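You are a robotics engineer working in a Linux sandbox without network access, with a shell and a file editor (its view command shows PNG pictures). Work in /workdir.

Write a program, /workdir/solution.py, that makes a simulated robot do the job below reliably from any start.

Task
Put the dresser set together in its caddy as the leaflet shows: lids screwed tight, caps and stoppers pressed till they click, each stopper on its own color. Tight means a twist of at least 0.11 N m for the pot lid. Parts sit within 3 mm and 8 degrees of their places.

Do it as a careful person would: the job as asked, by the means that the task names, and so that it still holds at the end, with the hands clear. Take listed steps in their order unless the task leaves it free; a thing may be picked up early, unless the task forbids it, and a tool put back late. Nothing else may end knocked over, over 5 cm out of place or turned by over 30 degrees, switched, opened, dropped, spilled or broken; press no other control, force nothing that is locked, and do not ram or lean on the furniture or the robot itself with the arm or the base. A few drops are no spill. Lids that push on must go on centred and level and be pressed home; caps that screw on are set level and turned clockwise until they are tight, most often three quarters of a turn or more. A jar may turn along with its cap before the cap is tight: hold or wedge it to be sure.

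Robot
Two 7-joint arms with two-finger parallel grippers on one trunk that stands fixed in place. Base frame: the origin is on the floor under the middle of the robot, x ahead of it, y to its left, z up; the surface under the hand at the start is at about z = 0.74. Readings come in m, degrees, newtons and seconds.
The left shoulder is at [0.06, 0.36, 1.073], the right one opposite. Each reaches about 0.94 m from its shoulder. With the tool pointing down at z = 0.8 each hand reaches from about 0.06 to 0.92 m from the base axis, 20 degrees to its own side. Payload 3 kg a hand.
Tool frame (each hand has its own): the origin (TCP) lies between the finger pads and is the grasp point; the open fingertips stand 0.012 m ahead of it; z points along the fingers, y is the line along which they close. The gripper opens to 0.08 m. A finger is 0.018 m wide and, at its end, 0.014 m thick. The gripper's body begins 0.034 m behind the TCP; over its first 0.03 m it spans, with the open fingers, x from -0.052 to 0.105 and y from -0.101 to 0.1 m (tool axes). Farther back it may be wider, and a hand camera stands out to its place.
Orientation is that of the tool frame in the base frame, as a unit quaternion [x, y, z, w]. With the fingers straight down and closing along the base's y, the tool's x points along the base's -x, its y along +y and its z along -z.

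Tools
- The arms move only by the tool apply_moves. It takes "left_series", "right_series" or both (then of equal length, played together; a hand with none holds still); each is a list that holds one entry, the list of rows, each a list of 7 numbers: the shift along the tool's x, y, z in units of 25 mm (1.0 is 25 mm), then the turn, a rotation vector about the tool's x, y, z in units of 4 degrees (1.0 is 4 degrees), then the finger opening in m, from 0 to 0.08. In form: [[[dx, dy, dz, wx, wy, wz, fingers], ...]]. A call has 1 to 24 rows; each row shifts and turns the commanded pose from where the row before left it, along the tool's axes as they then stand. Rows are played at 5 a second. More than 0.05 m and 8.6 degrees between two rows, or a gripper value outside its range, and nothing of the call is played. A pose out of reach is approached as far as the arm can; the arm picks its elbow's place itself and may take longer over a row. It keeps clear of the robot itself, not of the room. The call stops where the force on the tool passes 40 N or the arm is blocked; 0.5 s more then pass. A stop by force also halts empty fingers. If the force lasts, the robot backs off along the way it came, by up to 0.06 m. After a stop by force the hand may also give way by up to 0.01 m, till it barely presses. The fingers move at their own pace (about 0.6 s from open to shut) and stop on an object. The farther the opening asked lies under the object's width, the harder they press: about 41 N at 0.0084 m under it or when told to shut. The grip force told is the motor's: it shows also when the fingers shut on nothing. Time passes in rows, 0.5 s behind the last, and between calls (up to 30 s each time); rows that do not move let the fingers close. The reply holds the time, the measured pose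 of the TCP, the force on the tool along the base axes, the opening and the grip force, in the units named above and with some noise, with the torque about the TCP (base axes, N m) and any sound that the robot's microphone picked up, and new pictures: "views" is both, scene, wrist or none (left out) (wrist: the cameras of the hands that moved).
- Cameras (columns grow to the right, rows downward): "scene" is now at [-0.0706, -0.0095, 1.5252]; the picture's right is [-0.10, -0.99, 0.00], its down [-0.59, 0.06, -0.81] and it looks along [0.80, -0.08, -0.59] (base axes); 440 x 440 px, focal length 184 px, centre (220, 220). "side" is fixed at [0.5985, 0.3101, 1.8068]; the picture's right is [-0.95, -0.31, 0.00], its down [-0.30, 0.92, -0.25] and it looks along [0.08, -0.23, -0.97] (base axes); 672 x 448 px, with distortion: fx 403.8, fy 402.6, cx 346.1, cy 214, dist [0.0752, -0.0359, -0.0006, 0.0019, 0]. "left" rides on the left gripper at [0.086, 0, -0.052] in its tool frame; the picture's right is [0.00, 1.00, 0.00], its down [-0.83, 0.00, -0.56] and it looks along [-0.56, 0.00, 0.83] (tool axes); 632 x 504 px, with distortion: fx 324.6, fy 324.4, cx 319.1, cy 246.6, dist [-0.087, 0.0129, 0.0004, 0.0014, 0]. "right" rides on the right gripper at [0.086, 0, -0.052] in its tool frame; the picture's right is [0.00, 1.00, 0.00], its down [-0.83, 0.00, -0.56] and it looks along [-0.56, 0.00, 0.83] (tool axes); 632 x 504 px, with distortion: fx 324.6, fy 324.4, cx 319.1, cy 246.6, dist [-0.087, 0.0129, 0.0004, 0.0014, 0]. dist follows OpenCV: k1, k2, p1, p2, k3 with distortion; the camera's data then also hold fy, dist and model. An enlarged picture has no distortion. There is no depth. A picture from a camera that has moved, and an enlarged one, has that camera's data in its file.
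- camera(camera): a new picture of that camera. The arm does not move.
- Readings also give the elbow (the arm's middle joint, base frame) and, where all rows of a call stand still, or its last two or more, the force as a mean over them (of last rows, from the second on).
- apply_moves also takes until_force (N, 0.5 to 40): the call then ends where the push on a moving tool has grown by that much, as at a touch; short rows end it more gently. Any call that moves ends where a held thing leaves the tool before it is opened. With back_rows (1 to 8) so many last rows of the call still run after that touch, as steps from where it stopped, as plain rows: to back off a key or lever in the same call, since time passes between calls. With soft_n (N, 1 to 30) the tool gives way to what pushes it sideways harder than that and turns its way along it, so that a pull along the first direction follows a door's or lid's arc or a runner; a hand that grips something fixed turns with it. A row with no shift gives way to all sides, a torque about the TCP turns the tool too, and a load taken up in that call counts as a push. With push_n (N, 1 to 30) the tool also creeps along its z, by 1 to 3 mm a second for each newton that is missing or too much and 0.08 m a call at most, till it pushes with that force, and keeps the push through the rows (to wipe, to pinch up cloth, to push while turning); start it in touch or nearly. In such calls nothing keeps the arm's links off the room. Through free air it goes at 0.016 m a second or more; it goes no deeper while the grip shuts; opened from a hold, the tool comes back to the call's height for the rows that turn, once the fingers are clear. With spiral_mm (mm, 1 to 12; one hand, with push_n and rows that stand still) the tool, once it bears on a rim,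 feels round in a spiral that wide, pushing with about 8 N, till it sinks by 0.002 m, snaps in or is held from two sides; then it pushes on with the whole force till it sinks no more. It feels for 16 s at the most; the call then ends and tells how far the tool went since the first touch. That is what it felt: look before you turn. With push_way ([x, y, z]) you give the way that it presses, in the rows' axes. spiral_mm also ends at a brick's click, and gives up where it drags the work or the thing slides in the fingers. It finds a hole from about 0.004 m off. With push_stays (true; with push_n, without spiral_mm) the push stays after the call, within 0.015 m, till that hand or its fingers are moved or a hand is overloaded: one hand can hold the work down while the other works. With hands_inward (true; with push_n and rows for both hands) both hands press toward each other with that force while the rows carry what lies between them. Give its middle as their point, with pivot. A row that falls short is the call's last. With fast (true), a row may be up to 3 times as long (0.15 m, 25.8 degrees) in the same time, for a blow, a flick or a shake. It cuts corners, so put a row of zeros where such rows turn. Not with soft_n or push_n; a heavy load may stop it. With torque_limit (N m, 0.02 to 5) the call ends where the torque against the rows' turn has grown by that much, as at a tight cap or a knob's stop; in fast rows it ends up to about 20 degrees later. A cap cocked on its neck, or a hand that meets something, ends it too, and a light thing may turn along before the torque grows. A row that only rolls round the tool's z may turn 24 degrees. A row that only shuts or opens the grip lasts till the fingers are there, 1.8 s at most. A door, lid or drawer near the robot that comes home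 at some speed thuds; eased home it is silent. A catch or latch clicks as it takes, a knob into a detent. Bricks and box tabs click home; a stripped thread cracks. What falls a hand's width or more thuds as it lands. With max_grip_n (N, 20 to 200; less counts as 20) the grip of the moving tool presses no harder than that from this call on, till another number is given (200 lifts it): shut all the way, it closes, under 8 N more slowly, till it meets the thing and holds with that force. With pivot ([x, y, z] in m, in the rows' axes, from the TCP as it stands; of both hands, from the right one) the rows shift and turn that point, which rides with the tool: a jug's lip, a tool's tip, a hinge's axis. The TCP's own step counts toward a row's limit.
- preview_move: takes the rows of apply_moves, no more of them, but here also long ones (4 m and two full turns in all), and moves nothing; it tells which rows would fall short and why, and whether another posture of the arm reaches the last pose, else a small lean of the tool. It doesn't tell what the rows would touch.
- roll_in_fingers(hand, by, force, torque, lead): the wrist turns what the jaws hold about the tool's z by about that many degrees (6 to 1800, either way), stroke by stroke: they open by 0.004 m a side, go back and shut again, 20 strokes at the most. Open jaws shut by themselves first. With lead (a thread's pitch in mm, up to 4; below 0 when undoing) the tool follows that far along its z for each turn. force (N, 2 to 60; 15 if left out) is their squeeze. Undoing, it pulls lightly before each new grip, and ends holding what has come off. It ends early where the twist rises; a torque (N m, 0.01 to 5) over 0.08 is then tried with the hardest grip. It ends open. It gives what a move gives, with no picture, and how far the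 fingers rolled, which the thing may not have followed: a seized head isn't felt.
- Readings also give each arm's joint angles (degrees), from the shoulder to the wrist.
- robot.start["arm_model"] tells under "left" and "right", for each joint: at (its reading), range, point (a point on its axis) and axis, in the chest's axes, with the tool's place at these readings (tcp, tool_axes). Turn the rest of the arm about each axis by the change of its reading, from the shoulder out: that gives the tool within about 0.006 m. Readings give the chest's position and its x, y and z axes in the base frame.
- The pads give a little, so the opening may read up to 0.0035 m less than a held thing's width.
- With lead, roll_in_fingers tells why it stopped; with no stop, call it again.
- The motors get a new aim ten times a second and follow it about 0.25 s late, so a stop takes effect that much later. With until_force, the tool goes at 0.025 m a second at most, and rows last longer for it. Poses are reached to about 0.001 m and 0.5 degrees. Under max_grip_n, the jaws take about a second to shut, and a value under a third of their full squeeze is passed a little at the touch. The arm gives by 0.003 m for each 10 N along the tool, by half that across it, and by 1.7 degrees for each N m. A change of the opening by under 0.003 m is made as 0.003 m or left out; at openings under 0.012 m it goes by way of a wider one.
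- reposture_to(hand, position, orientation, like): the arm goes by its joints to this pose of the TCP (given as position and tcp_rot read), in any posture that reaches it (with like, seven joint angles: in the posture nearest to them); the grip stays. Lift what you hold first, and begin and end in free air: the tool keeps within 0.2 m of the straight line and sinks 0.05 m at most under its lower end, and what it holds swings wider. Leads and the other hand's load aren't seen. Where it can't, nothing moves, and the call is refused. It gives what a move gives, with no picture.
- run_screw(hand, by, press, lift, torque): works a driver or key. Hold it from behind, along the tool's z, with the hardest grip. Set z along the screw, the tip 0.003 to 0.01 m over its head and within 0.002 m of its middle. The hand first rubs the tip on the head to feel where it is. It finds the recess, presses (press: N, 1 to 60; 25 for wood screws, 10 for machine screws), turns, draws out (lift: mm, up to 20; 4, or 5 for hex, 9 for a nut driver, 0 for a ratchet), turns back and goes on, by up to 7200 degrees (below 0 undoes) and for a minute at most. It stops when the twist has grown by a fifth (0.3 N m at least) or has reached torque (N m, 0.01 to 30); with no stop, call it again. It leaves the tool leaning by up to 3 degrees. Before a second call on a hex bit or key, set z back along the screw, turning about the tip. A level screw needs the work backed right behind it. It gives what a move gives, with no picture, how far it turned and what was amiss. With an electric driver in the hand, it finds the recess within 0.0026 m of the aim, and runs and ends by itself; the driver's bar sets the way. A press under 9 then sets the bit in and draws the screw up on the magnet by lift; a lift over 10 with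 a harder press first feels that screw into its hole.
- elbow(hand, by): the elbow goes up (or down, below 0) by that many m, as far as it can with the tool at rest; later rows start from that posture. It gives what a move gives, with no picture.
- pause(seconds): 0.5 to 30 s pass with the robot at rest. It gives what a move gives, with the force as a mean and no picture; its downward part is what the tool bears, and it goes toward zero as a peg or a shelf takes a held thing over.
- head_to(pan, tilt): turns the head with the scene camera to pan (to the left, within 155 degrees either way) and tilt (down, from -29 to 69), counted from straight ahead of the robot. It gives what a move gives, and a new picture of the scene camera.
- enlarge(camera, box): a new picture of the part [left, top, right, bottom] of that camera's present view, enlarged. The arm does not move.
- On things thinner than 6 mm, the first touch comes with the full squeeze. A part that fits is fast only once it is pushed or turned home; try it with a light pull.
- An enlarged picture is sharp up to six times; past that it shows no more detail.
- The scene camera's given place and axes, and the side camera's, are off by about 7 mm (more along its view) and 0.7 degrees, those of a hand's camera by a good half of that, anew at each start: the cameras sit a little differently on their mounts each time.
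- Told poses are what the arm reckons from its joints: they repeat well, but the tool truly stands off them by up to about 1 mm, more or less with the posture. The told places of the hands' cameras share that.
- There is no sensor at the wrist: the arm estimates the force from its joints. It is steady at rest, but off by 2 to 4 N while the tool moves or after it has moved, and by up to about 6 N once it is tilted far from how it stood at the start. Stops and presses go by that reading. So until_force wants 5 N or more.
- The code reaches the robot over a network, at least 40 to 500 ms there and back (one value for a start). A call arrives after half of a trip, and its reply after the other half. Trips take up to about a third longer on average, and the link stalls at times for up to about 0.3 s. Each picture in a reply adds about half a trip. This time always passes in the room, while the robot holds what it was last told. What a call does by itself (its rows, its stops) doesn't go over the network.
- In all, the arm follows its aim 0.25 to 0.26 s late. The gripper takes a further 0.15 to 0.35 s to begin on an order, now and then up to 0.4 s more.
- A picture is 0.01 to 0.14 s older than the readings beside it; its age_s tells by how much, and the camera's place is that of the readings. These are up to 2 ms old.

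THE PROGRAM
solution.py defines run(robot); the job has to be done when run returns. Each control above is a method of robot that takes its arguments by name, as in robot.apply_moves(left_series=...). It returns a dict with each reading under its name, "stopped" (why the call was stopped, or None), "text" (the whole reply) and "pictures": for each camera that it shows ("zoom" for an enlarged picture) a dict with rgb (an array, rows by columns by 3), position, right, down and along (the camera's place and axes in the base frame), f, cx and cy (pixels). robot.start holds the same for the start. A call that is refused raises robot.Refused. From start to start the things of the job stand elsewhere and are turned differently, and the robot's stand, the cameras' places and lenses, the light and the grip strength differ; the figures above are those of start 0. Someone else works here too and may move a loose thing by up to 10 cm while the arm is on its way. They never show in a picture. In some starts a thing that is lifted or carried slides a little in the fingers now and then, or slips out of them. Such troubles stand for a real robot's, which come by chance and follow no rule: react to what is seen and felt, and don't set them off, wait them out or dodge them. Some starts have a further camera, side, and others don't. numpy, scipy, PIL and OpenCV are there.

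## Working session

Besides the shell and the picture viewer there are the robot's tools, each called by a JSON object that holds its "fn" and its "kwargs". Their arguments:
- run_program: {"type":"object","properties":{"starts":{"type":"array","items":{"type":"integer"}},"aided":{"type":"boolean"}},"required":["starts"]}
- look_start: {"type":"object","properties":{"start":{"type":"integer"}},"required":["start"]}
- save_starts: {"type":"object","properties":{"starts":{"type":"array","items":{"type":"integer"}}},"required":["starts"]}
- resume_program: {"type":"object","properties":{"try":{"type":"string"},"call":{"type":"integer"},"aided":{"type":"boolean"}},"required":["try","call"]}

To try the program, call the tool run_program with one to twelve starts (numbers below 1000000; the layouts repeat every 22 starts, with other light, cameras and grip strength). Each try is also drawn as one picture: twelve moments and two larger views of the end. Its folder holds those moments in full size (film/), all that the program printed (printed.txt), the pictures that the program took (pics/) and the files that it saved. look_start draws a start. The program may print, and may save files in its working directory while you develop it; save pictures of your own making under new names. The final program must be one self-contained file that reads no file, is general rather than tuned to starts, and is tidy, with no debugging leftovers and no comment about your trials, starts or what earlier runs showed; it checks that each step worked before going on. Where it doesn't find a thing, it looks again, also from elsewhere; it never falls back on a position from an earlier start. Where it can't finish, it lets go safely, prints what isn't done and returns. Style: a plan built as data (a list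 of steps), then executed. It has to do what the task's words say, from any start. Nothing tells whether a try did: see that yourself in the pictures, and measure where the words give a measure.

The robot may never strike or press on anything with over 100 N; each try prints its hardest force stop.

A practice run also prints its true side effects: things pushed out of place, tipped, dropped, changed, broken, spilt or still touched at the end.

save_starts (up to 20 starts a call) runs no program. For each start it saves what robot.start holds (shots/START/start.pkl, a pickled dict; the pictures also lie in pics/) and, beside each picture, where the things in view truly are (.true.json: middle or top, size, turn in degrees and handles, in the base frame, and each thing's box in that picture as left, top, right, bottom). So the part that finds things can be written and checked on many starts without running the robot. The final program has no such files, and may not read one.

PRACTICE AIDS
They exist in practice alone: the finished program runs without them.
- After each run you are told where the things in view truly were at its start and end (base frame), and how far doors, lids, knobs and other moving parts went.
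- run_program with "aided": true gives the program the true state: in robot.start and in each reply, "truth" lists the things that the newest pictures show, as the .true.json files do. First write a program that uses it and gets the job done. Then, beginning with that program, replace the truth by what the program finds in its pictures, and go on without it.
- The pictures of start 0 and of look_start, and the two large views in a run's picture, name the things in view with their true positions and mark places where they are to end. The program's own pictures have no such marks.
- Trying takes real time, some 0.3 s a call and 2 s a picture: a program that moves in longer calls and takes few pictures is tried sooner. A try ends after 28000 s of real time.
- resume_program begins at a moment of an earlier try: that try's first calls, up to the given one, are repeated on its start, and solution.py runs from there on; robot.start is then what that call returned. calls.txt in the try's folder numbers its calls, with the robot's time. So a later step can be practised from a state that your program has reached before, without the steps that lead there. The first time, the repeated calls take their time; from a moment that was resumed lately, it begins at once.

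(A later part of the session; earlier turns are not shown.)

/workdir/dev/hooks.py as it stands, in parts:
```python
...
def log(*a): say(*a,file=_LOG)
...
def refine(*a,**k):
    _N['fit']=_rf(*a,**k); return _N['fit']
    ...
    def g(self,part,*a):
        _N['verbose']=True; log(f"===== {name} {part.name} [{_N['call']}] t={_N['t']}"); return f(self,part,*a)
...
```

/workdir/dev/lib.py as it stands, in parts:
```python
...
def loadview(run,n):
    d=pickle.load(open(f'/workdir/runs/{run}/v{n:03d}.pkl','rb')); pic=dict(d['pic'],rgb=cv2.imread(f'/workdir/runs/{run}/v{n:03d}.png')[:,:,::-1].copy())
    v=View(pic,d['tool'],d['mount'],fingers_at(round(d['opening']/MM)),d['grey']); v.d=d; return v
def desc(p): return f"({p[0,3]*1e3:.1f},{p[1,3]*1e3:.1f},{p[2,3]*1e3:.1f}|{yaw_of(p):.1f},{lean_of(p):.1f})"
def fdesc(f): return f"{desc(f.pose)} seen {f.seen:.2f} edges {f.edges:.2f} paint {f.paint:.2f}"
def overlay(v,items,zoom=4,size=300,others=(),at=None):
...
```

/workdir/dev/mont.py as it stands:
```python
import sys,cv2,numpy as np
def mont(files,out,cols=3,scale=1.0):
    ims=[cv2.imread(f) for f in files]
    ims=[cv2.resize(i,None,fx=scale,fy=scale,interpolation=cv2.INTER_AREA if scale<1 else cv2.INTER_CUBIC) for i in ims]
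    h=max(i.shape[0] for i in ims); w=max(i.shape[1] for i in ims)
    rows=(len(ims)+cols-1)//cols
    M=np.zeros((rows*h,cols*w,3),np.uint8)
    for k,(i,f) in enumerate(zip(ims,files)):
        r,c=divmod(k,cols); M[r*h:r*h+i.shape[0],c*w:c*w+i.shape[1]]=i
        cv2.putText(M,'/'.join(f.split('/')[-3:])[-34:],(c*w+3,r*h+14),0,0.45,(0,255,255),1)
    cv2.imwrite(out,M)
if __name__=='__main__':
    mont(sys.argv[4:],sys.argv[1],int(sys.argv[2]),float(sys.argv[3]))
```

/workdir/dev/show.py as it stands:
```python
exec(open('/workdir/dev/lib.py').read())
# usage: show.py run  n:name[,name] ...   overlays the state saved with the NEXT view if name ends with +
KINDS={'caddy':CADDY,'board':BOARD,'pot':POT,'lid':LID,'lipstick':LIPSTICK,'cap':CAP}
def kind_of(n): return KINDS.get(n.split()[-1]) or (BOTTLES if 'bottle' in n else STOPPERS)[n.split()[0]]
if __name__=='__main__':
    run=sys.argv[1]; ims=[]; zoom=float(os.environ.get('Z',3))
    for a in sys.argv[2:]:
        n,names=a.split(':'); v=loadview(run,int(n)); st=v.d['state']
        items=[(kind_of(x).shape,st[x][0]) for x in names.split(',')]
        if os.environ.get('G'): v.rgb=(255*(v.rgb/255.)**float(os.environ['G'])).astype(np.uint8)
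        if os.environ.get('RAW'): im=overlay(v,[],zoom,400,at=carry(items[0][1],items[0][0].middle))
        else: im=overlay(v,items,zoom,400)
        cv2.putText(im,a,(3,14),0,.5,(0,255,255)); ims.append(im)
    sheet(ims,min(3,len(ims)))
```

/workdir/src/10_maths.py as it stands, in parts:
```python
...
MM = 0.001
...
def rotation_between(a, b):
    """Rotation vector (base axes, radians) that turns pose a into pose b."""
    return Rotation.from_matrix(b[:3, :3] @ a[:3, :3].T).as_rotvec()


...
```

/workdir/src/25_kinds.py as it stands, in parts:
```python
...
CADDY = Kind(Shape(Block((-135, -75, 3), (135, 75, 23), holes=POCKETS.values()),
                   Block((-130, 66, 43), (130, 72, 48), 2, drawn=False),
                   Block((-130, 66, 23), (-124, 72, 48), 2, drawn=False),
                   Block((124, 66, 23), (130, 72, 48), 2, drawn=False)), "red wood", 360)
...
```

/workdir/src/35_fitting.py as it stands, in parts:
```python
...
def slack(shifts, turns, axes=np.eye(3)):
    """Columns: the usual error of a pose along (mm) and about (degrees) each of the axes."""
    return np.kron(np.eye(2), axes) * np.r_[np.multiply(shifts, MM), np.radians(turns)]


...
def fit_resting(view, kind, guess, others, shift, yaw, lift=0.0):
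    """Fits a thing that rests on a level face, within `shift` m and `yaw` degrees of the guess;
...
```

View /workdir/view/a.png

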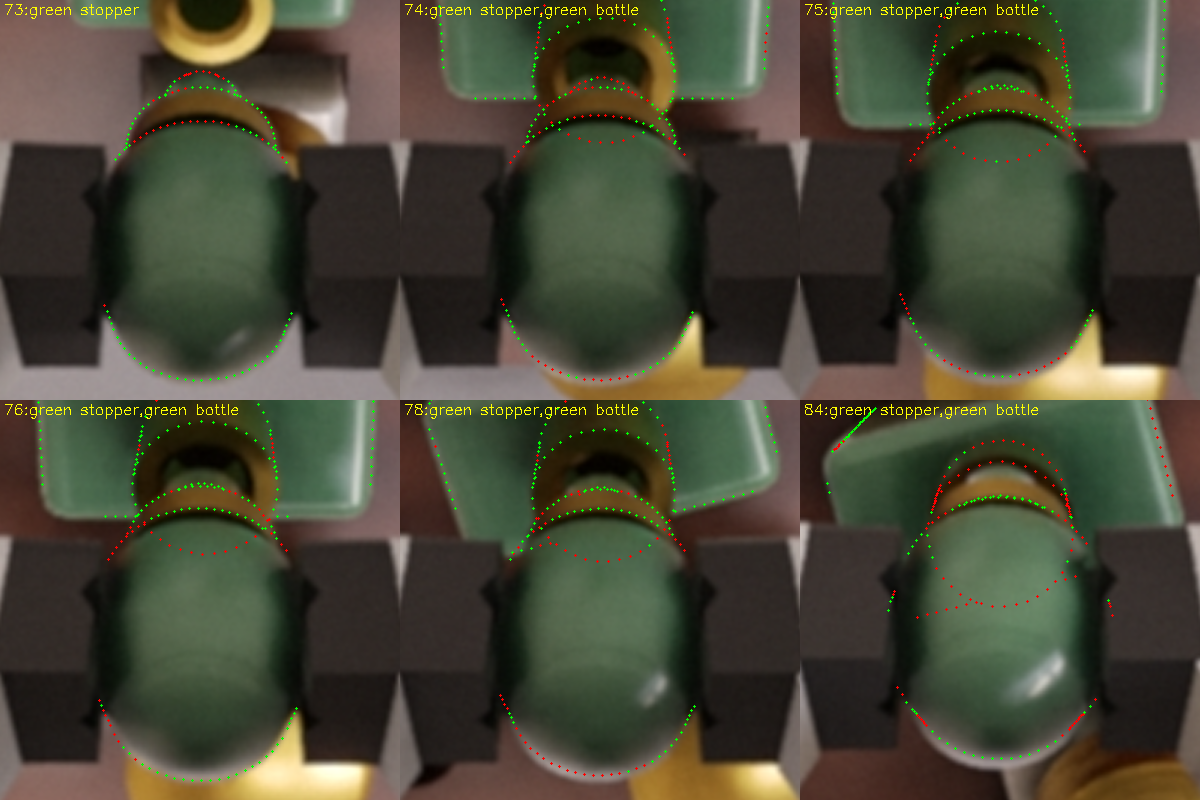

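```bash
cd /workdir && awk '/===== set right cap/,/END/' runs/012_start2/log.txt | grep -E "ROUTE|held|LOWERED|view|follow right|MISHAP|HEIGHT|STOCK|thud" | head -60 | cut -c1-170; G=0.6 python dev/show.py 012_start2 "127:right cap" "128:right cap,right lipstick" "129:right cap,right lipstick" "131:right cap" "132:right cap" "133:right cap"
```

```text
  ROUTE right cap right cost 0.8 h 29 w 20.9 pick (694.8,-378.9,773.4|-155.9,180.0) place (710.6,-33.2,806.9|-114.5,180.0) last True 0.2s
    view 127 right call 303 t=896.0 tool (695.2,-379.4,875.2|-156.0,179.8)
      follow right cap d=[0.2  0.12 0.  ] -> (694.7,-378.8,744.4|-80.9,0.0) seen 0.67 edges 0.77 paint 0.81
    view 128 right call 305 t=899.1 tool (694.4,-379.1,803.8|-155.9,179.9)
      follow right cap d=[0.29 0.13 0.  ] -> (695.2,-378.6,744.5|-80.9,0.0) seen 0.67 edges 0.78 paint 0.91
    view 129 right call 309 t=908.1 tool (709.5,-33.1,859.3|-114.6,179.7)
      held d=[ 1.52 -0.04 -1.13] rot=[-0.03  0.42 -0.  ] -> (709.0,-34.3,831.8|-39.6,0.5) seen 0.56 edges 0.97 paint 0.99 
      follow right lipstick d=[0.05 0.58 0.  ] -> (710.1,-33.1,748.0|-54.3,0.0) seen 0.74 edges 0.84 paint 0.18
    view 130 right call 311 t=911.1 tool (710.9,-32.2,839.9|-114.3,179.6)
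      held d=[-0.05 -0.02  0.07] rot=[-0.03  0.27  0.  ] -> (710.3,-33.3,812.4|-39.2,0.5) seen 0.56 edges 0.96 paint 0.98 
      follow right lipstick d=[-0.02 -0.19  0.  ] -> (710.3,-33.4,747.9|-54.4,0.0) seen 0.62 edges 0.90 paint 0.18
  LOWERED right cap d=[0.49 0.21 1.43] F=[-1.9 -3.   1.1] touch
    view 131 right call 315 t=920.3 tool (711.1,-31.9,861.7|-114.2,179.7)
      follow right lipstick unseen
  MISHAP [315] v131 the right cap isn't in its place
  HEIGHT right cap (0.4,0.3,29.1|15.0,0.0) seen 0.91 edges 0.53 paint 0.08
    view 132 right call 317 t=924.2 tool (691.0,-66.0,932.2|-120.0,179.8)
  STOCK v132 0.3s ['right cap(499.0,-85.9,740.0|0.0,0.0)'] missing []
  ROUTE right cap left cost 0.6 h 29 w 20.9 pick (499.0,-85.9,769.0|60.0,180.0) place (710.6,-33.3,807.2|65.7,180.0) last True 0.3s
    view 133 left call 319 t=933.6 tool (498.3,-85.6,874.4|59.9,179.6)
  MISHAP [319] v133 the right cap isn't where it was
      follow right cap d=[0. 0. 0.] -> (499.0,-85.9,740.0|0.0,0.0) seen 1.00 edges 0.34 paint 0.09
    view 134 right call 322 t=943.6 tool (461.7,-85.4,931.9|-179.9,179.8)
  STOCK v134 0.2s [] missing ['right cap']
    view 135 right call 324 t=950.5 tool (587.1,-87.6,915.3|-0.3,164.9)
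  STOCK v135 0.2s [] missing ['right cap']
    view 136 right call 325 t=954.5 tool (498.4,-62.9,934.8|-90.0,161.8)
  STOCK v136 0.2s [] missing ['right cap']
    view 137 left call 327 t=963.8 tool (458.8,-83.8,926.8|-179.9,179.6)
  STOCK v137 0.2s [] missing ['right cap']
    view 138 left call 329 t=970.8 tool (479.0,-88.9,932.7|-0.1,162.2)
  STOCK v138 0.2s [] missing ['right cap']
    view 139 left call 330 t=974.7 tool (502.2,-105.6,932.7|90.1,162.1)
  STOCK v139 0.2s [] missing ['right cap']
    view 140 right call 332 t=982.6 tool (720.5,-199.5,1092.1|179.9,167.9)
  STOCK v140 0.2s [] missing ['right cap']
    view 141 left call 334 t=989.2 tool (718.4,203.4,1088.6|-179.9,167.9)
  STOCK v141 0.2s [] missing ['right cap']
    view 142 right call 336 t=995.7 tool (753.5,-294.3,1074.7|150.0,179.5)
  STOCK v142 0.2s [] missing ['right cap']
    view 143 left call 338 t=1002.1 tool (751.5,296.1,1071.4|-149.9,179.8)
  STOCK v143 0.2s [] missing ['right cap']
    view 144 right call 340 t=1008.9 tool (647.3,-90.0,1087.9|-130.1,169.7)
  STOCK v144 0.2s [] missing ['right cap']
    view 145 left call 342 t=1015.6 tool (644.9,91.8,1084.8|129.8,169.7)
  STOCK v145 0.2s [] missing ['right cap']
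    view 146 right call 344 t=1021.6 tool (628.7,-449.2,1092.3|179.8,165.0)
  STOCK v146 0.2s ['right cap(521.1,-723.6,740.0|0.0,0.0)'] missing []
  ROUTE right cap right cost 1.0 h 29 w 20.9 pick (521.1,-723.6,769.0|150.0,180.0) place (710.6,-33.3,807.2|-114.3,180.0) last True 0.2s
    view 147 right call 345 t=1025.4 tool (521.1,-723.5,875.2|150.4,179.9)
  MISHAP [345] v147 the right cap isn't where it was
      follow right cap d=[0. 0. 0.] -> (521.1,-723.6,740.0|0.0,0.0) seen 1.00 edges 0.46 paint 0.53
    view 148 right call 347 t=1028.8 tool (487.6,-703.8,932.6|150.0,179.7)
  STOCK v148 0.2s [] missing ['right cap']
    view 149 right call 349 t=1035.7 tool (596.7,-768.0,916.4|-29.9,164.9)
  STOCK v149 0.2s ['right cap(638.1,-755.3,740.0|0.0,0.0)'] missing []
  ROUTE right cap right cost 0.9 h 29 w 20.9 pick (638.1,-755.3,769.0|-165.0,180.0) place (710.6,-33.3,807.2|-114.3,180.0) last True 0.2s
    view 150 right call 350 t=1040.9 tool (638.3,-755.1,873.7|-165.0,179.8)
  MISHAP [350] v150 the right cap isn't where it was
      follow right cap d=[0. 0. 0.] -> (638.1,-755.3,740.0|0.0,0.0) seen 1.00 edges 0.34 paint 0.58
```

View /workdir/view/a.png

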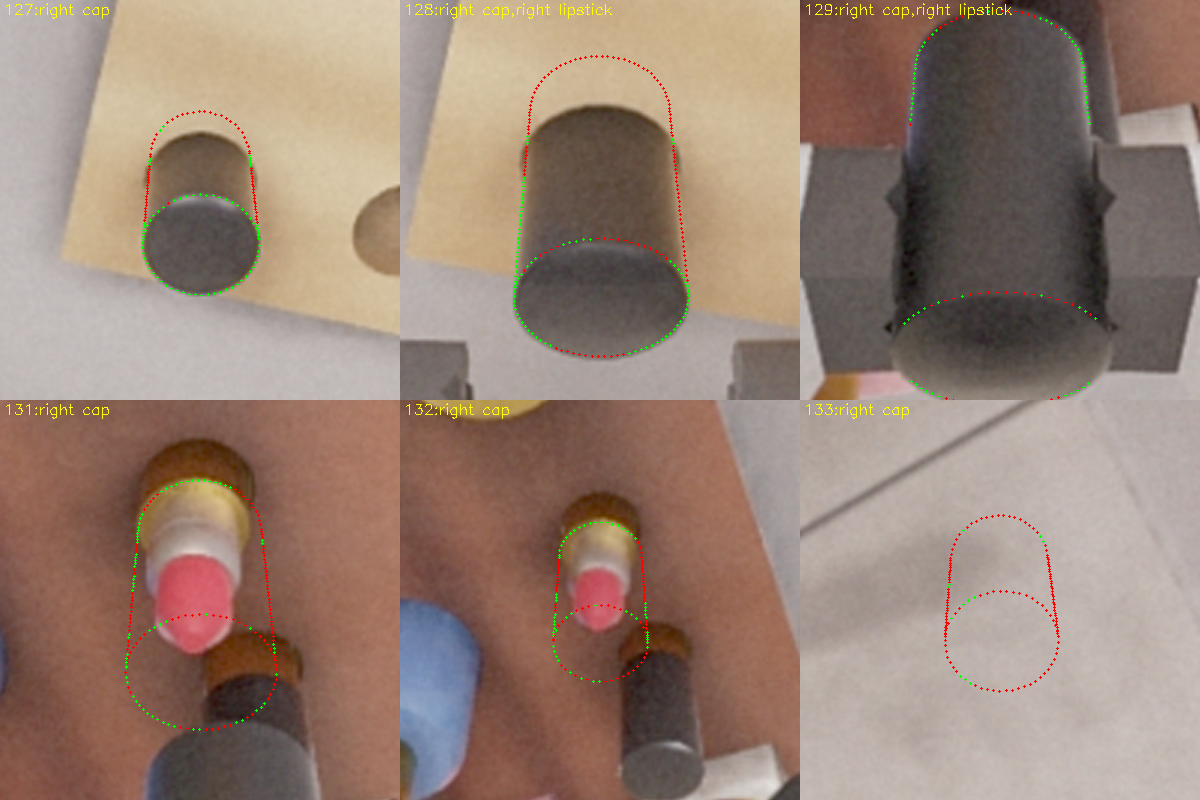

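```bash
cd /workdir && grep -E "^    \[(30[6-9]|31[0-9]|35[1-4])\]" runs/012_start2/log.txt | cut -c1-210; python dev/mont.py view/a.png 2 0.9 runs/012_start2/v13{0,1,2,3}.png
```

```text
    [306] t=901.6 right (694.8,-378.3,773.1|-155.9,179.6) F[0.2 0.3 0.6] T[2.  0.6 0.8]e-1 g28.7/0.1 j7 -17.6 []
    [307] t=902.8 right (694.8,-378.4,773.1|-155.9,179.6) F[0.  0.2 0.5] T[2.1 0.5 0.8]e-1 g20.2/43.5 j7 -17.6 []
    [308] t=904.1 right (694.8,-378.6,793.5|-155.9,179.6) F[-0.8  1.1 -1.6] T[0.6 0.9 0. ]e-1 g20.2/43.9 j7 -17.9 []
    [309] t=908.1 right (709.5,-33.1,859.3|-114.6,179.6) F[-0.2 -0.6 -1.6] T[ 1.3  1.5 -0.4]e-1 g20.1/44.5 j7 -28.2 []
    [310] t=910.0 right (710.9,-32.0,840.0|-114.2,179.7) F[-0.4  0.2  0.3] T[0.9 0.5 0.8]e-1 g20.1/44.0 j7 -28.8 []
    [311] t=911.1 right (710.9,-32.2,839.9|-114.2,179.7) F[-0.4  0.2  0. ] T[0.7 0.5 0.7]e-1 g20.1/43.8 j7 -28.8 []
    [312] t=916.0 right (711.4,-32.2,806.9|-114.3,179.7) F[-1.9 -3.   1.1] T[2.1 0.4 0.7]e-1 g20.1/44.1 j7 -28.4 ['stopped in row 19 (right hand): UF']
    [313] t=917.7 right (711.5,-32.3,807.1|-114.3,179.9) F[-0.7 -1.6 -0.3] T[ 1.7 -0.7  0.9]e-1 g28.1/0.0 j7 -28.4 []
    [314] t=919.3 right (710.9,-32.1,861.4|-114.3,179.8) F[-1.   0.7 -1.3] T[-0.4  0.2 -0.3]e-1 g28.1/0.1 j7 -29.1 []
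    [315] t=920.3 right (711.1,-31.9,861.7|-114.2,179.7) F[-1.3  0.8 -1.1] T[-0.4  0.1  0. ]e-1 g28.1/0.1 j7 -29.1 []
    [316] t=922.2 right (710.3,-32.3,916.2|-114.3,179.7) F[-1.1  0.8 -2.4] T[ 1.2 -0.1  0.4]e-1 g28.1/0.1 j7 -29.9 []
    [317] t=924.2 right (691.0,-66.0,932.2|-120.0,179.9) F[-1.4  1.  -1.9] T[0.1 0.1 0. ]e-1 g80.1/0.0 j7 -26.1 []
    [318] t=928.8 right (399.6,-504.6,1002.8|-179.8,179.8) F[-0.1  1.  -1.5] T[1.  0.9 1.8]e-1 g80.1/0.1 j7 -24.3 []
    [319] t=933.6 left (498.3,-85.6,874.4|59.9,179.7) F[0.8 1.1 1.5] T[-2.3  1.1 -1.6]e-1 g29.1/0.1 j7 -105.1 []
    [351] t=1042.7 right (637.9,-755.4,929.5|-165.1,179.7) F[ 0.   0.  -1.8] T[3.4 1.4 1.1]e-1 g29.1/0.0 j7 -44.6 []
    [352] t=1044.9 right (599.2,-754.4,931.9|179.9,179.6) F[-1.2  1.1 -0.9] T[0.7 2.  1.5]e-1 g79.7/0.1 j7 -32.7 []
    [353] t=1050.3 right (619.4,-767.1,935.9|29.9,161.9) F[-0.9  1.1 -1. ] T[0.9 0.2 1.1]e-1 g79.7/0.1 j7 93.1 []
    [354] t=1053.3 right (588.7,-811.4,874.6|60.1,179.8) F[-0.8  0.3 -1.5] T[1.6 0.2 0.8]e-1 g28.6/0.0 j7 75.2 ['heard: thud']
```

View /workdir/view/a.png

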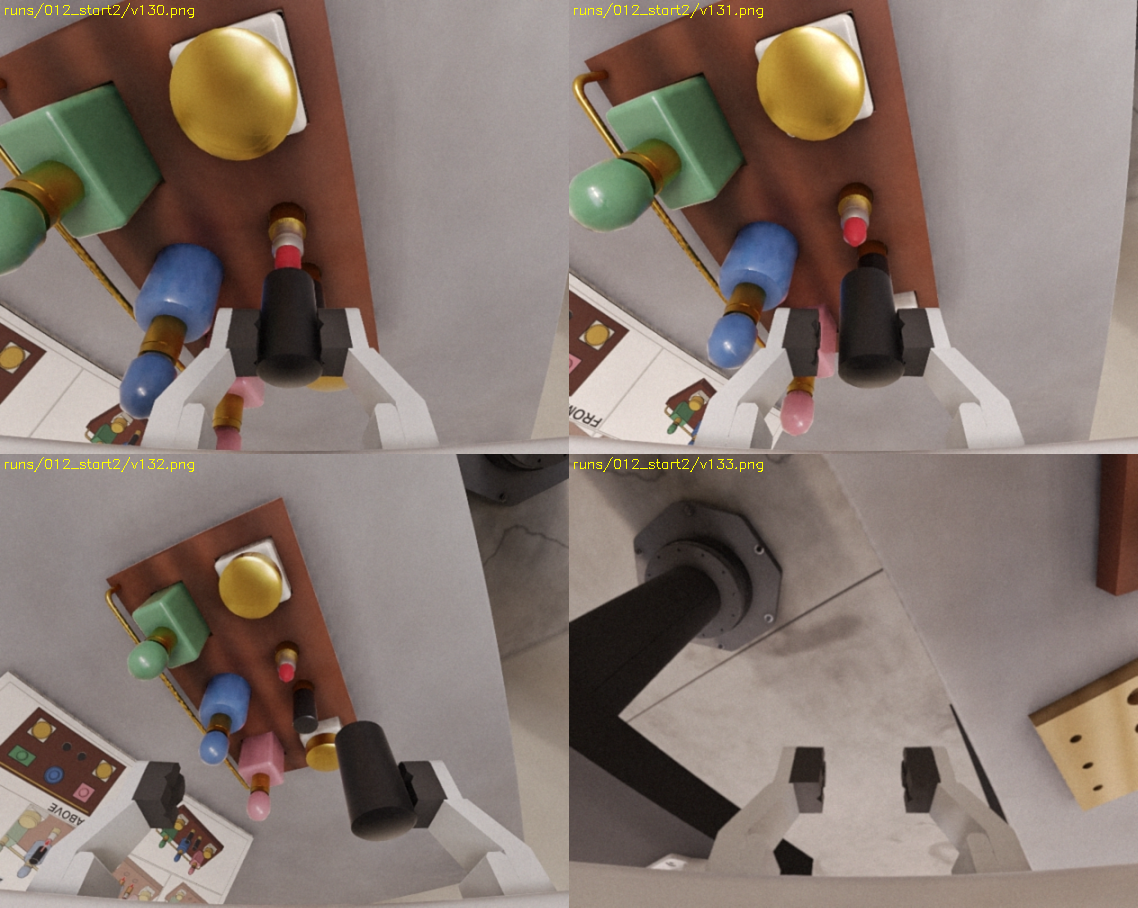

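```bash
cd /workdir && for s in 0 1 2 3 4 5; do echo -n "$s grip "; grep -oE "g2[01]\.[0-9]/[0-9.]+" runs/012_start$s/log.txt | tail -1; done; grep -B3 -A2 -E "MISHAP" runs/012_start0/log.txt runs/012_start3/log.txt | cut -c16-190; sed -n 1,45p runs/012_start2/log.txt | cut -c1-170; grep -B8 -A3 "can't be set" runs/012_start2/log.txt | cut -c1-200
```

```text
0 grip g20.3/40.4
1 grip g21.1/37.5
2 grip g20.1/44.1
3 grip g21.0/35.0
4 grip g21.0/44.9
5 grip g21.0/42.6
/log.txt-    view 118 right call 302 t=765.1 tool (718.8,6.7,874.9|-115.1,179.8)
/log.txt-      follow caddy d=[-0.   -0.03  0.06] -> (760.4,11.0,739.9|-115.5,0.0) seen 0.34 edges 0.80 paint 0.96
/log.txt-      follow right lipstick unseen
/log.txt:  MISHAP [302] v118 the right cap isn't where it was
/log.txt-      follow right cap d=[0. 0. 0.] -> (718.8,6.8,777.9|-85.5,0.0) seen 1.00 edges 0.54 paint 0.85
/log.txt-    [303] t=766.9 right (718.6,7.5,930.5|-115.2,179.7) F[-0.2 -0.1 -0.6] T[ 1.6 -1.  -1.1]e-1 g0.0/29.5 j7 -52.5 []

/log.txt-    [96] t=292.6 right (917.3,-236.3,778.4|15.0,145.0) F[-1.3  1.6 -1.3] T[-2.5  0.2 -1.1]e-1 g49.5/0.1 j7 -178.4 []
/log.txt-    [97] t=293.4 right (917.2,-236.6,778.1|15.0,145.0) F[-0.7  1.7 -1.8] T[-2.3  0.3 -0.7]e-1 g49.5/0.1 j7 -178.3 []
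/log.txt-    view 42 right call 97 t=293.4 tool (917.2,-236.6,778.1|15.0,145.0)
/log.txt:  MISHAP [97] v42 the right lid isn't where it was
/log.txt-      follow right lid d=[0. 0. 0.] -> (916.5,-236.3,740.0|0.0,0.0) seen 0.94 edges 0.23 paint 0.01
/log.txt-    [98] t=295.2 right (917.1,-236.2,834.3|14.9,145.0) F[-0.6 -1.4 -2.3] T[2.1 0.1 1.3]e-1 g49.5/0.2 j7 -176.9 []

/log.txt-    view 130 right call 336 t=842.9 tool (773.7,-53.2,837.4|-85.6,179.9)
/log.txt-      follow caddy d=[ 0.04 -0.24 -0.24] -> (807.5,-28.9,740.6|-85.3,0.0) seen 0.23 edges 0.86 paint 0.95
/log.txt-      follow right lipstick unseen
/log.txt:  MISHAP [336] v130 the right cap isn't where it was
/log.txt-      follow right cap d=[0. 0. 0.] -> (773.8,-52.7,778.6|-100.3,0.0) seen 0.82 edges 0.53 paint 0.84
/log.txt-    [337] t=844.6 right (773.8,-52.5,892.7|-85.5,179.9) F[-1.4 -0.6 -3.4] T[ 0.8 -0.8 -0.3]e-1 g0.0/27.0 j7 -89.4 []
    view 1 right call 2 t=4.1 tool (717.5,-200.1,1096.0|-180.0,167.9)
    view 2 right call 3 t=6.7 tool (673.2,-17.8,1064.3|180.0,167.9)
    view 3 right call 4 t=10.8 tool (750.6,-41.0,956.3|90.0,162.1)
    view 4 right call 5 t=14.7 tool (712.5,-17.7,953.2|179.9,179.8)
    view 5 right call 6 t=19.4 tool (739.0,2.2,956.4|-59.9,162.0)
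    view 6 right call 7 t=22.1 tool (749.7,-103.2,938.0|-89.8,165.0)
    view 7 right call 8 t=26.0 tool (727.8,-17.8,956.5|-0.2,162.4)
  calibrated right 5 views; mount [ 3.44 -0.25 -4.62] [ 0.05 -0.01 -0.01] bias 0.9 err 0.1 caddy (748.9,-18.5,740.0|-99.1,0.0)
    view 8 left call 11 t=37.0 tool (749.1,5.5,956.7|-90.0,162.2)
    view 9 left call 12 t=40.9 tool (713.8,-19.4,955.2|179.8,179.8)
    view 10 left call 13 t=45.6 tool (687.4,-13.7,956.4|60.1,162.1)
    view 11 left call 14 t=48.2 tool (748.3,64.8,939.7|89.9,164.9)
    view 12 left call 15 t=52.1 tool (723.6,-17.2,955.0|0.1,162.2)
    view 13 right call 18 t=62.2 tool (720.9,-201.2,1091.6|179.7,167.9)
    view 14 right call 19 t=64.8 tool (675.2,-17.3,1061.0|-179.9,168.1)
    view 15 left call 21 t=73.0 tool (747.7,5.4,954.8|-90.1,162.4)
    view 16 left call 22 t=76.9 tool (712.3,-19.2,955.3|179.9,179.6)
    view 17 left call 23 t=81.6 tool (687.1,-13.2,956.6|59.9,162.3)
    view 18 left call 24 t=84.3 tool (746.3,64.7,939.3|90.1,165.3)
    view 19 left call 25 t=88.2 tool (722.3,-17.3,956.6|-0.1,161.8)
    view 20 right call 28 t=98.3 tool (720.1,-197.9,1090.7|-179.8,167.9)
    view 21 right call 29 t=100.8 tool (674.5,-18.4,1061.1|-180.0,167.9)
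    view 22 left call 31 t=109.2 tool (750.7,7.1,955.7|-89.6,162.1)
    view 23 left call 32 t=113.1 tool (712.6,-18.6,955.5|179.9,179.7)
    view 24 left call 33 t=117.9 tool (687.4,-14.0,956.3|59.8,161.8)
    view 25 left call 34 t=120.5 tool (745.4,64.3,939.1|90.0,164.7)
    view 26 left call 35 t=124.4 tool (722.8,-16.7,956.0|-0.3,162.1)
  MISHAP [35] v26 the left camera couldn't be calibrated
    view 27 right call 39 t=136.8 tool (748.3,-43.8,950.4|89.8,161.9)
    view 28 right call 40 t=140.6 tool (713.1,-18.3,949.5|-180.0,179.9)
    view 29 right call 41 t=145.4 tool (734.9,3.1,950.9|-59.9,162.2)
    view 30 right call 42 t=148.1 tool (748.1,-100.0,934.7|-89.8,165.2)
    view 31 right call 43 t=151.9 tool (722.9,-17.7,951.1|0.1,162.2)
  calibrated right 5 views; mount [ 3.36 -0.52 -4.96] [ 0.02 -0.    0.01] bias 0.46 err 0.12 caddy (749.0,-18.6,740.0|-99.1,0.0)
    view 32 left call 46 t=163.1 tool (751.4,7.2,956.2|-89.9,162.1)
    view 33 left call 47 t=167.0 tool (713.9,-19.9,955.3|-179.9,179.7)
    view 34 left call 48 t=171.7 tool (688.2,-13.7,956.0|59.9,162.0)
    view 35 left call 49 t=174.4 tool (747.3,65.2,939.6|89.8,165.0)
    view 36 left call 50 t=178.3 tool (724.8,-18.3,955.6|0.2,162.1)
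  calibrated left 4 views; mount [-2.14 -4.27 -9.56] [-0.04  0.22 -0.11] bias 1.49 err 0.12 caddy (749.4,-17.4,740.0|-99.2,0.0)
    view 37 right call 53 t=188.4 tool (720.2,-200.1,1091.3|-180.0,168.0)
  STOCK v37 1.5s ['board(654.9,-318.5,740.0|-80.8,0.0)', 'left lid(811.3,-274.6,740.0|0.0,0.0)', 'right lid(790.1,-372.2,740.0|0.0,0.0)', 'green bottle(790.7,215.1,740.0|
    view 38 left call 55 t=196.5 tool (718.7,202.8,1086.7|-179.8,167.8)
  STOCK v38 0.8s ['left pot(742.6,361.3,740.0|14.8,0.0)', 'right pot(724.4,227.3,740.0|-16.7,0.0)', 'blue bottle(893.8,341.2,740.0|0.0,0.0)'] missing []
===== set left pot [55] t=196.5
      follow left pot d=[0.57 0.11 0.  ] -> (744.0,360.8,740.0|14.7,0.0) seen 1.00 edges 0.93 paint 0.44
    [59] t=205.8 left (743.9,360.4,767.7|-164.9,179.7) F[1.1 1.1 3.1] T[-2.4  2.3 -0.4]e-1 g52.0/0.1 j7 -17.9 []
    [60] t=207.7 left (744.0,360.1,768.0|-164.9,179.6) F[1.2 1.5 3.1] T[-2.6  2.2 -0.4]e-1 g43.5/44.1 j7 -17.9 []
    [61] t=209.1 left (744.5,360.6,787.6|-164.9,179.6) F[ 2.9  3.4 -2. ] T[-3.1  4.  -0.7]e-1 g43.5/43.9 j7 -17.7 []
    [62] t=212.8 left (728.3,79.1,816.9|170.9,179.6) F[1.5 1.2 0.7] T[-1.1  2.3 -0.4]e-1 g43.5/44.2 j7 -13.5 []
    view 41 left call 62 t=212.8 tool (728.3,79.1,816.9|171.0,179.6)
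      held d=[ 0.36  0.24 -0.7 ] rot=[0.03 0.67 0.02] -> (727.8,79.2,789.6|-9.3,0.9) seen 0.86 edges 0.92 paint 0.09 
      follow caddy d=[ 0.27 -0.34 -0.05] -> (749.7,-17.8,739.9|-99.3,0.0) seen 0.49 edges 1.00 paint 0.76
  MISHAP [62] v41 the left pot can't be set down as it is held
    [63] t=214.7 left (727.9,79.1,870.6|170.9,179.7) F[ 4.4  2.1 -2.2] T[-2.8  6.5 -0.8]e-1 g43.3/42.7 j7 -12.9 []
===== set left pot [63] t=214.7
  ROUTE left pot left cost 6.5 h 27 w 43.3 pick (727.9,79.1,870.6|170.9,179.7) place (728.9,78.8,775.2|81.1,179.0) last True 0.6s
```

```bash
cd /workdir && cat > dev/t_cal.py <<'EOF'
exec(open('/workdir/dev/lib.py').read())
run=sys.argv[1]; ims=[]
for n in map(int,sys.argv[2:]):
    v=loadview(run,n); P=v.d['state']['caddy'][0]
    f=fit_resting(v,CADDY,P,(),22*MM,3,lift=6); g=refine(v,CADDY,f.pose,slack((5,5,5),(.6,.6,.6)),(),3.0)
    print(n,desc(P),fdesc(f),'->',fdesc(g)); ims.append(overlay(v,[(CADDY.shape,g.pose)],0.9,400))
EOF
python dev/t_cal.py 012_start2 8 9 10 11 12; G=0.6 python dev/show.py 012_start0 "118:right cap" "117:right cap"; cp view/a.png view/b.png;  G=0.6 python dev/show.py 012_start3 "130:right cap"; python dev/mont.py view/a.png 2 1 view/b.png view/a.png
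```

```text
8 (748.9,-18.5,740.0|-99.1,0.0) (745.4,-21.3,729.2|-99.3,0.0) seen 1.00 edges 1.00 paint 0.70 -> (745.4,-21.3,729.1|-99.3,0.3) seen 1.00 edges 1.00 paint 0.69
9 (748.9,-18.5,740.0|-99.1,0.0) (746.9,-9.6,739.4|-99.2,0.0) seen 1.00 edges 0.40 paint 0.93 -> (747.5,-10.2,740.0|-99.0,2.1) seen 1.00 edges 0.50 paint 0.95
10 (748.9,-18.5,740.0|-99.1,0.0) (754.7,-16.0,730.3|-99.3,0.0) seen 1.00 edges 0.91 paint 0.79 -> (754.7,-16.0,730.2|-99.3,0.2) seen 1.00 edges 0.91 paint 0.79
11 (748.9,-18.5,740.0|-99.1,0.0) (754.8,-12.5,734.9|-99.5,0.0) seen 0.94 edges 0.50 paint 0.60 -> (754.4,-14.5,734.3|-99.5,0.5) seen 0.95 edges 0.56 paint 0.59
12 (748.9,-18.5,740.0|-99.1,0.0) (753.1,-21.1,729.8|-99.3,0.0) seen 1.00 edges 0.89 paint 0.57 -> (753.1,-21.1,729.8|-99.3,0.3) seen 1.00 edges 0.98 paint 0.57
```

View /workdir/view/a.png

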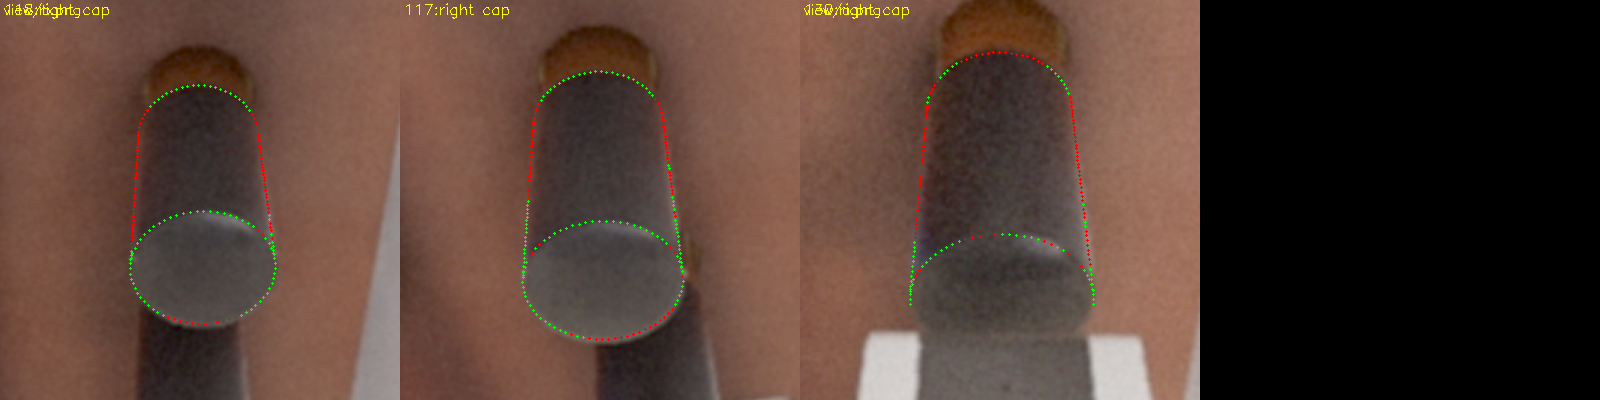

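```bash
cd /workdir && cat > dev/fits.py <<'EOF'
import sys,glob,re,collections,numpy as np
D=collections.defaultdict(list)
for d in sorted(sum((glob.glob(f'/workdir/runs/{a}*') for a in sys.argv[1:]),[])):
    step='';v=0
    for l in open(d+'/log.txt'):
        if l.startswith('====='): step=l[6:].split(' [')[0]
        m=re.match(r'\s+view (\d+)',l)
        if m: v=int(m.group(1))
        m=re.match(r'\s+(follow|held|HEIGHT) ?([a-z ]*?) ?(d=|\().*seen ([\d.]+) edges ([\d.]+) paint ([\d.]+)',l)
        if m:
            name=(m.group(2) or step).split()[-1]
            D[m.group(1),name].append((float(m.group(5)),float(m.group(6)),float(m.group(4)),f"{d[-10:].replace('_start','/')[-6:]}v{v}"))
for k in sorted(D):
    a=sorted(D[k]); e=np.array([x[0] for x in a]); p=np.array([x[1] for x in a])
    print(k,len(a),'edges med %.2f'%np.median(e),'paint min %.2f 10%% %.2f'%(p.min(),np.percentile(p,10)),' '.join(f"{x[0]}/{x[1]}/{x[2]}@{x[3]}" for x in a[:4] if x[0]<0.72))
EOF
python dev/fits.py 010 012
```

```text
('HEIGHT', 'bottle') 21 edges med 0.90 paint min 0.11 10% 0.25 
('HEIGHT', 'cap') 23 edges med 0.80 paint min 0.08 10% 0.59 0.53/0.08/0.91@012/2v131 0.66/0.64/0.82@012/5v110 0.68/0.9/1.0@012/5v117 0.7/0.88/1.0@012/3v128
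('HEIGHT', 'lid') 28 edges med 0.95 paint min 0.53 10% 0.61 
('HEIGHT', 'lipstick') 12 edges med 0.86 paint min 0.17 10% 0.21 
('HEIGHT', 'pot') 14 edges med 0.87 paint min 0.20 10% 0.24 
('HEIGHT', 'stopper') 36 edges med 0.88 paint min 0.43 10% 0.48 0.69/0.7/0.93@012/2v107 0.69/0.87/0.92@012/4v69
('follow', 'board') 86 edges med 0.99 paint min 0.42 10% 0.59 
('follow', 'bottle') 206 edges med 0.92 paint min 0.04 10% 0.28 0.16/0.04/1.0@010/6v65 0.67/0.36/0.79@012/1v73 0.7/0.32/0.54@012/1v84
('follow', 'caddy') 480 edges med 0.88 paint min 0.06 10% 0.30 0.67/0.22/0.44@012/1v70 0.67/0.47/0.51@012/5v66 0.68/0.94/0.47@012/5v107 0.68/0.99/0.39@012/5v118
('follow', 'cap') 54 edges med 0.79 paint min 0.09 10% 0.59 0.26/0.38/1.0@012/2v156 0.34/0.09/1.0@012/2v133 0.34/0.58/1.0@012/2v150 0.38/0.85/1.0@012/2v153
('follow', 'lid') 62 edges med 0.92 paint min 0.01 10% 0.68 0.23/0.01/0.94@012/3v42 0.68/0.71/1.0@012/4v27 0.7/0.74/1.0@012/1v30 0.71/0.8/1.0@012/0v27
('follow', 'lipstick') 61 edges med 0.87 paint min 0.05 10% 0.17 
('follow', 'pot') 67 edges med 0.92 paint min 0.02 10% 0.10 
('follow', 'stopper') 80 edges med 0.89 paint min 0.18 10% 0.43 0.63/0.66/0.95@012/3v83 0.65/0.67/0.9@012/5v70 0.66/0.7/0.85@012/0v70 0.69/0.82/0.85@012/5v62
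('held', 'bottle') 65 edges med 0.95 paint min 0.07 10% 0.15 
('held', 'cap') 37 edges med 0.90 paint min 0.75 10% 0.90 
('held', 'lid') 37 edges med 0.92 paint min 0.44 10% 0.51 
('held', 'lipstick') 27 edges med 0.93 paint min 0.08 10% 0.09 
('held', 'pot') 42 edges med 0.94 paint min 0.02 10% 0.03 
('held', 'stopper') 73 edges med 0.91 paint min 0.07 10% 0.15 
```

```bash
cd /workdir && cat > dev/t_held.py <<'EOF'
exec(open('/workdir/dev/show.py').read().split("if __name__")[0])
import re,collections
D=collections.defaultdict(list)
for d in sorted(sum((glob.glob(f'/workdir/runs/{a}*') for a in sys.argv[1:]),[])):
    first=False
    for l in open(d+'/log.txt'):
        m=re.match(r'\s+view (\d+)',l)
        if m: n=int(m.group(1))
        m=re.match(r'\s+ROUTE (\w+ \w+)',l)
        if m: name=m.group(1); took=False
        if 'follow '+locals().get('name','?') in l and not took: first=took=True
        if l.strip().startswith('held') and first:
            first=False; v=loadview(os.path.basename(d),n); k=kind_of(name); P=v.d['state'][name][0]; ax=v.tool[:3,:3]; row=[]
            own=np.c_[np.cross(ax[:,1],P[:3,2]),ax[:,1],P[:3,2]]
            for fr in (slack((3,.3,3),(.3,3,.3),own),slack((.3,.3,3),(.3,.4,.3),own),slack((.1,.3,3),(.3,.1,.3),own)):
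                f=refine(v,k,P,fr,(),6.0); dd=(f.pose-P)[:3,3]@own*1e3
                row+=[dd[0],dd[2],np.degrees(rotation_between(P,f.pose)@ax[:,1]),f.edges]
            D[name.split()[1]].append(row)
for k,a in D.items():
    a=np.array(a); print(k,len(a)); print('  mean',a.mean(0)); print('  std ',a.std(0)); print('  max ',np.abs(a).max(0),'min edges',a[:,3::4].min(0))
EOF
python dev/t_held.py 010 012
```

```text
pot 16
  mean [-0.35  0.18  0.36  0.93 -0.3   0.17  0.3   0.93 -0.07  0.12  0.06  0.91]
  std  [0.47 0.35 0.15 0.03 0.41 0.34 0.12 0.03 0.11 0.33 0.06 0.06]
  max  [1.68 0.95 0.65 0.96 1.48 0.89 0.53 0.96 0.23 0.66 0.12 0.97] min edges [0.85 0.85 0.74]
lid 14
  mean [ 0.02  0.41 -0.93  0.91 -0.03  0.43 -0.76  0.91  0.01  0.19 -0.04  0.8 ]
  std  [0.41 0.65 0.55 0.04 0.26 0.56 0.53 0.04 0.08 0.35 0.04 0.12]
  max  [0.88 1.18 1.89 0.97 0.57 1.05 1.75 0.98 0.22 0.66 0.09 0.95] min edges [0.85 0.84 0.57]
bottle 25
  mean [-0.2   0.43  0.05  0.93 -0.16  0.4   0.03  0.93 -0.05  0.31  0.    0.92]
  std  [0.37 0.51 0.33 0.06 0.31 0.43 0.23 0.05 0.12 0.26 0.05 0.06]
  max  [0.75 1.97 0.79 1.   0.64 1.62 0.52 1.   0.3  0.85 0.11 1.  ] min edges [0.78 0.78 0.79]
stopper 22
  mean [-0.02  0.26 -0.44  0.89 -0.03  0.13 -0.01  0.89 -0.    0.16  0.    0.89]
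  std  [0.52 0.84 1.24 0.06 0.27 0.21 0.11 0.07 0.05 0.27 0.01 0.05]
  max  [0.95 2.45 4.16 0.98 0.52 0.48 0.21 0.98 0.12 0.63 0.02 0.97] min edges [0.74 0.67 0.8 ]
lipstick 12
  mean [ 0.48  0.28 -1.07  0.89  0.41  0.07 -0.43  0.87  0.03  0.07 -0.02  0.84]
  std  [0.38 0.32 0.51 0.05 0.18 0.19 0.15 0.05 0.01 0.2  0.01 0.05]
  max  [1.11 0.83 1.94 0.96 0.81 0.44 0.74 0.95 0.06 0.42 0.04 0.92] min edges [0.79 0.78 0.75]
cap 12
  mean [-1.46  1.14  0.12  0.89 -0.78  0.65  0.29  0.86 -0.05  0.38  0.    0.76]
  std  [0.5  0.4  0.3  0.06 0.26 0.35 0.14 0.06 0.03 0.3  0.02 0.09]
  max  [2.49 1.86 0.6  0.97 1.2  1.26 0.51 0.95 0.09 0.98 0.05 0.87] min edges [0.75 0.76 0.55]
```

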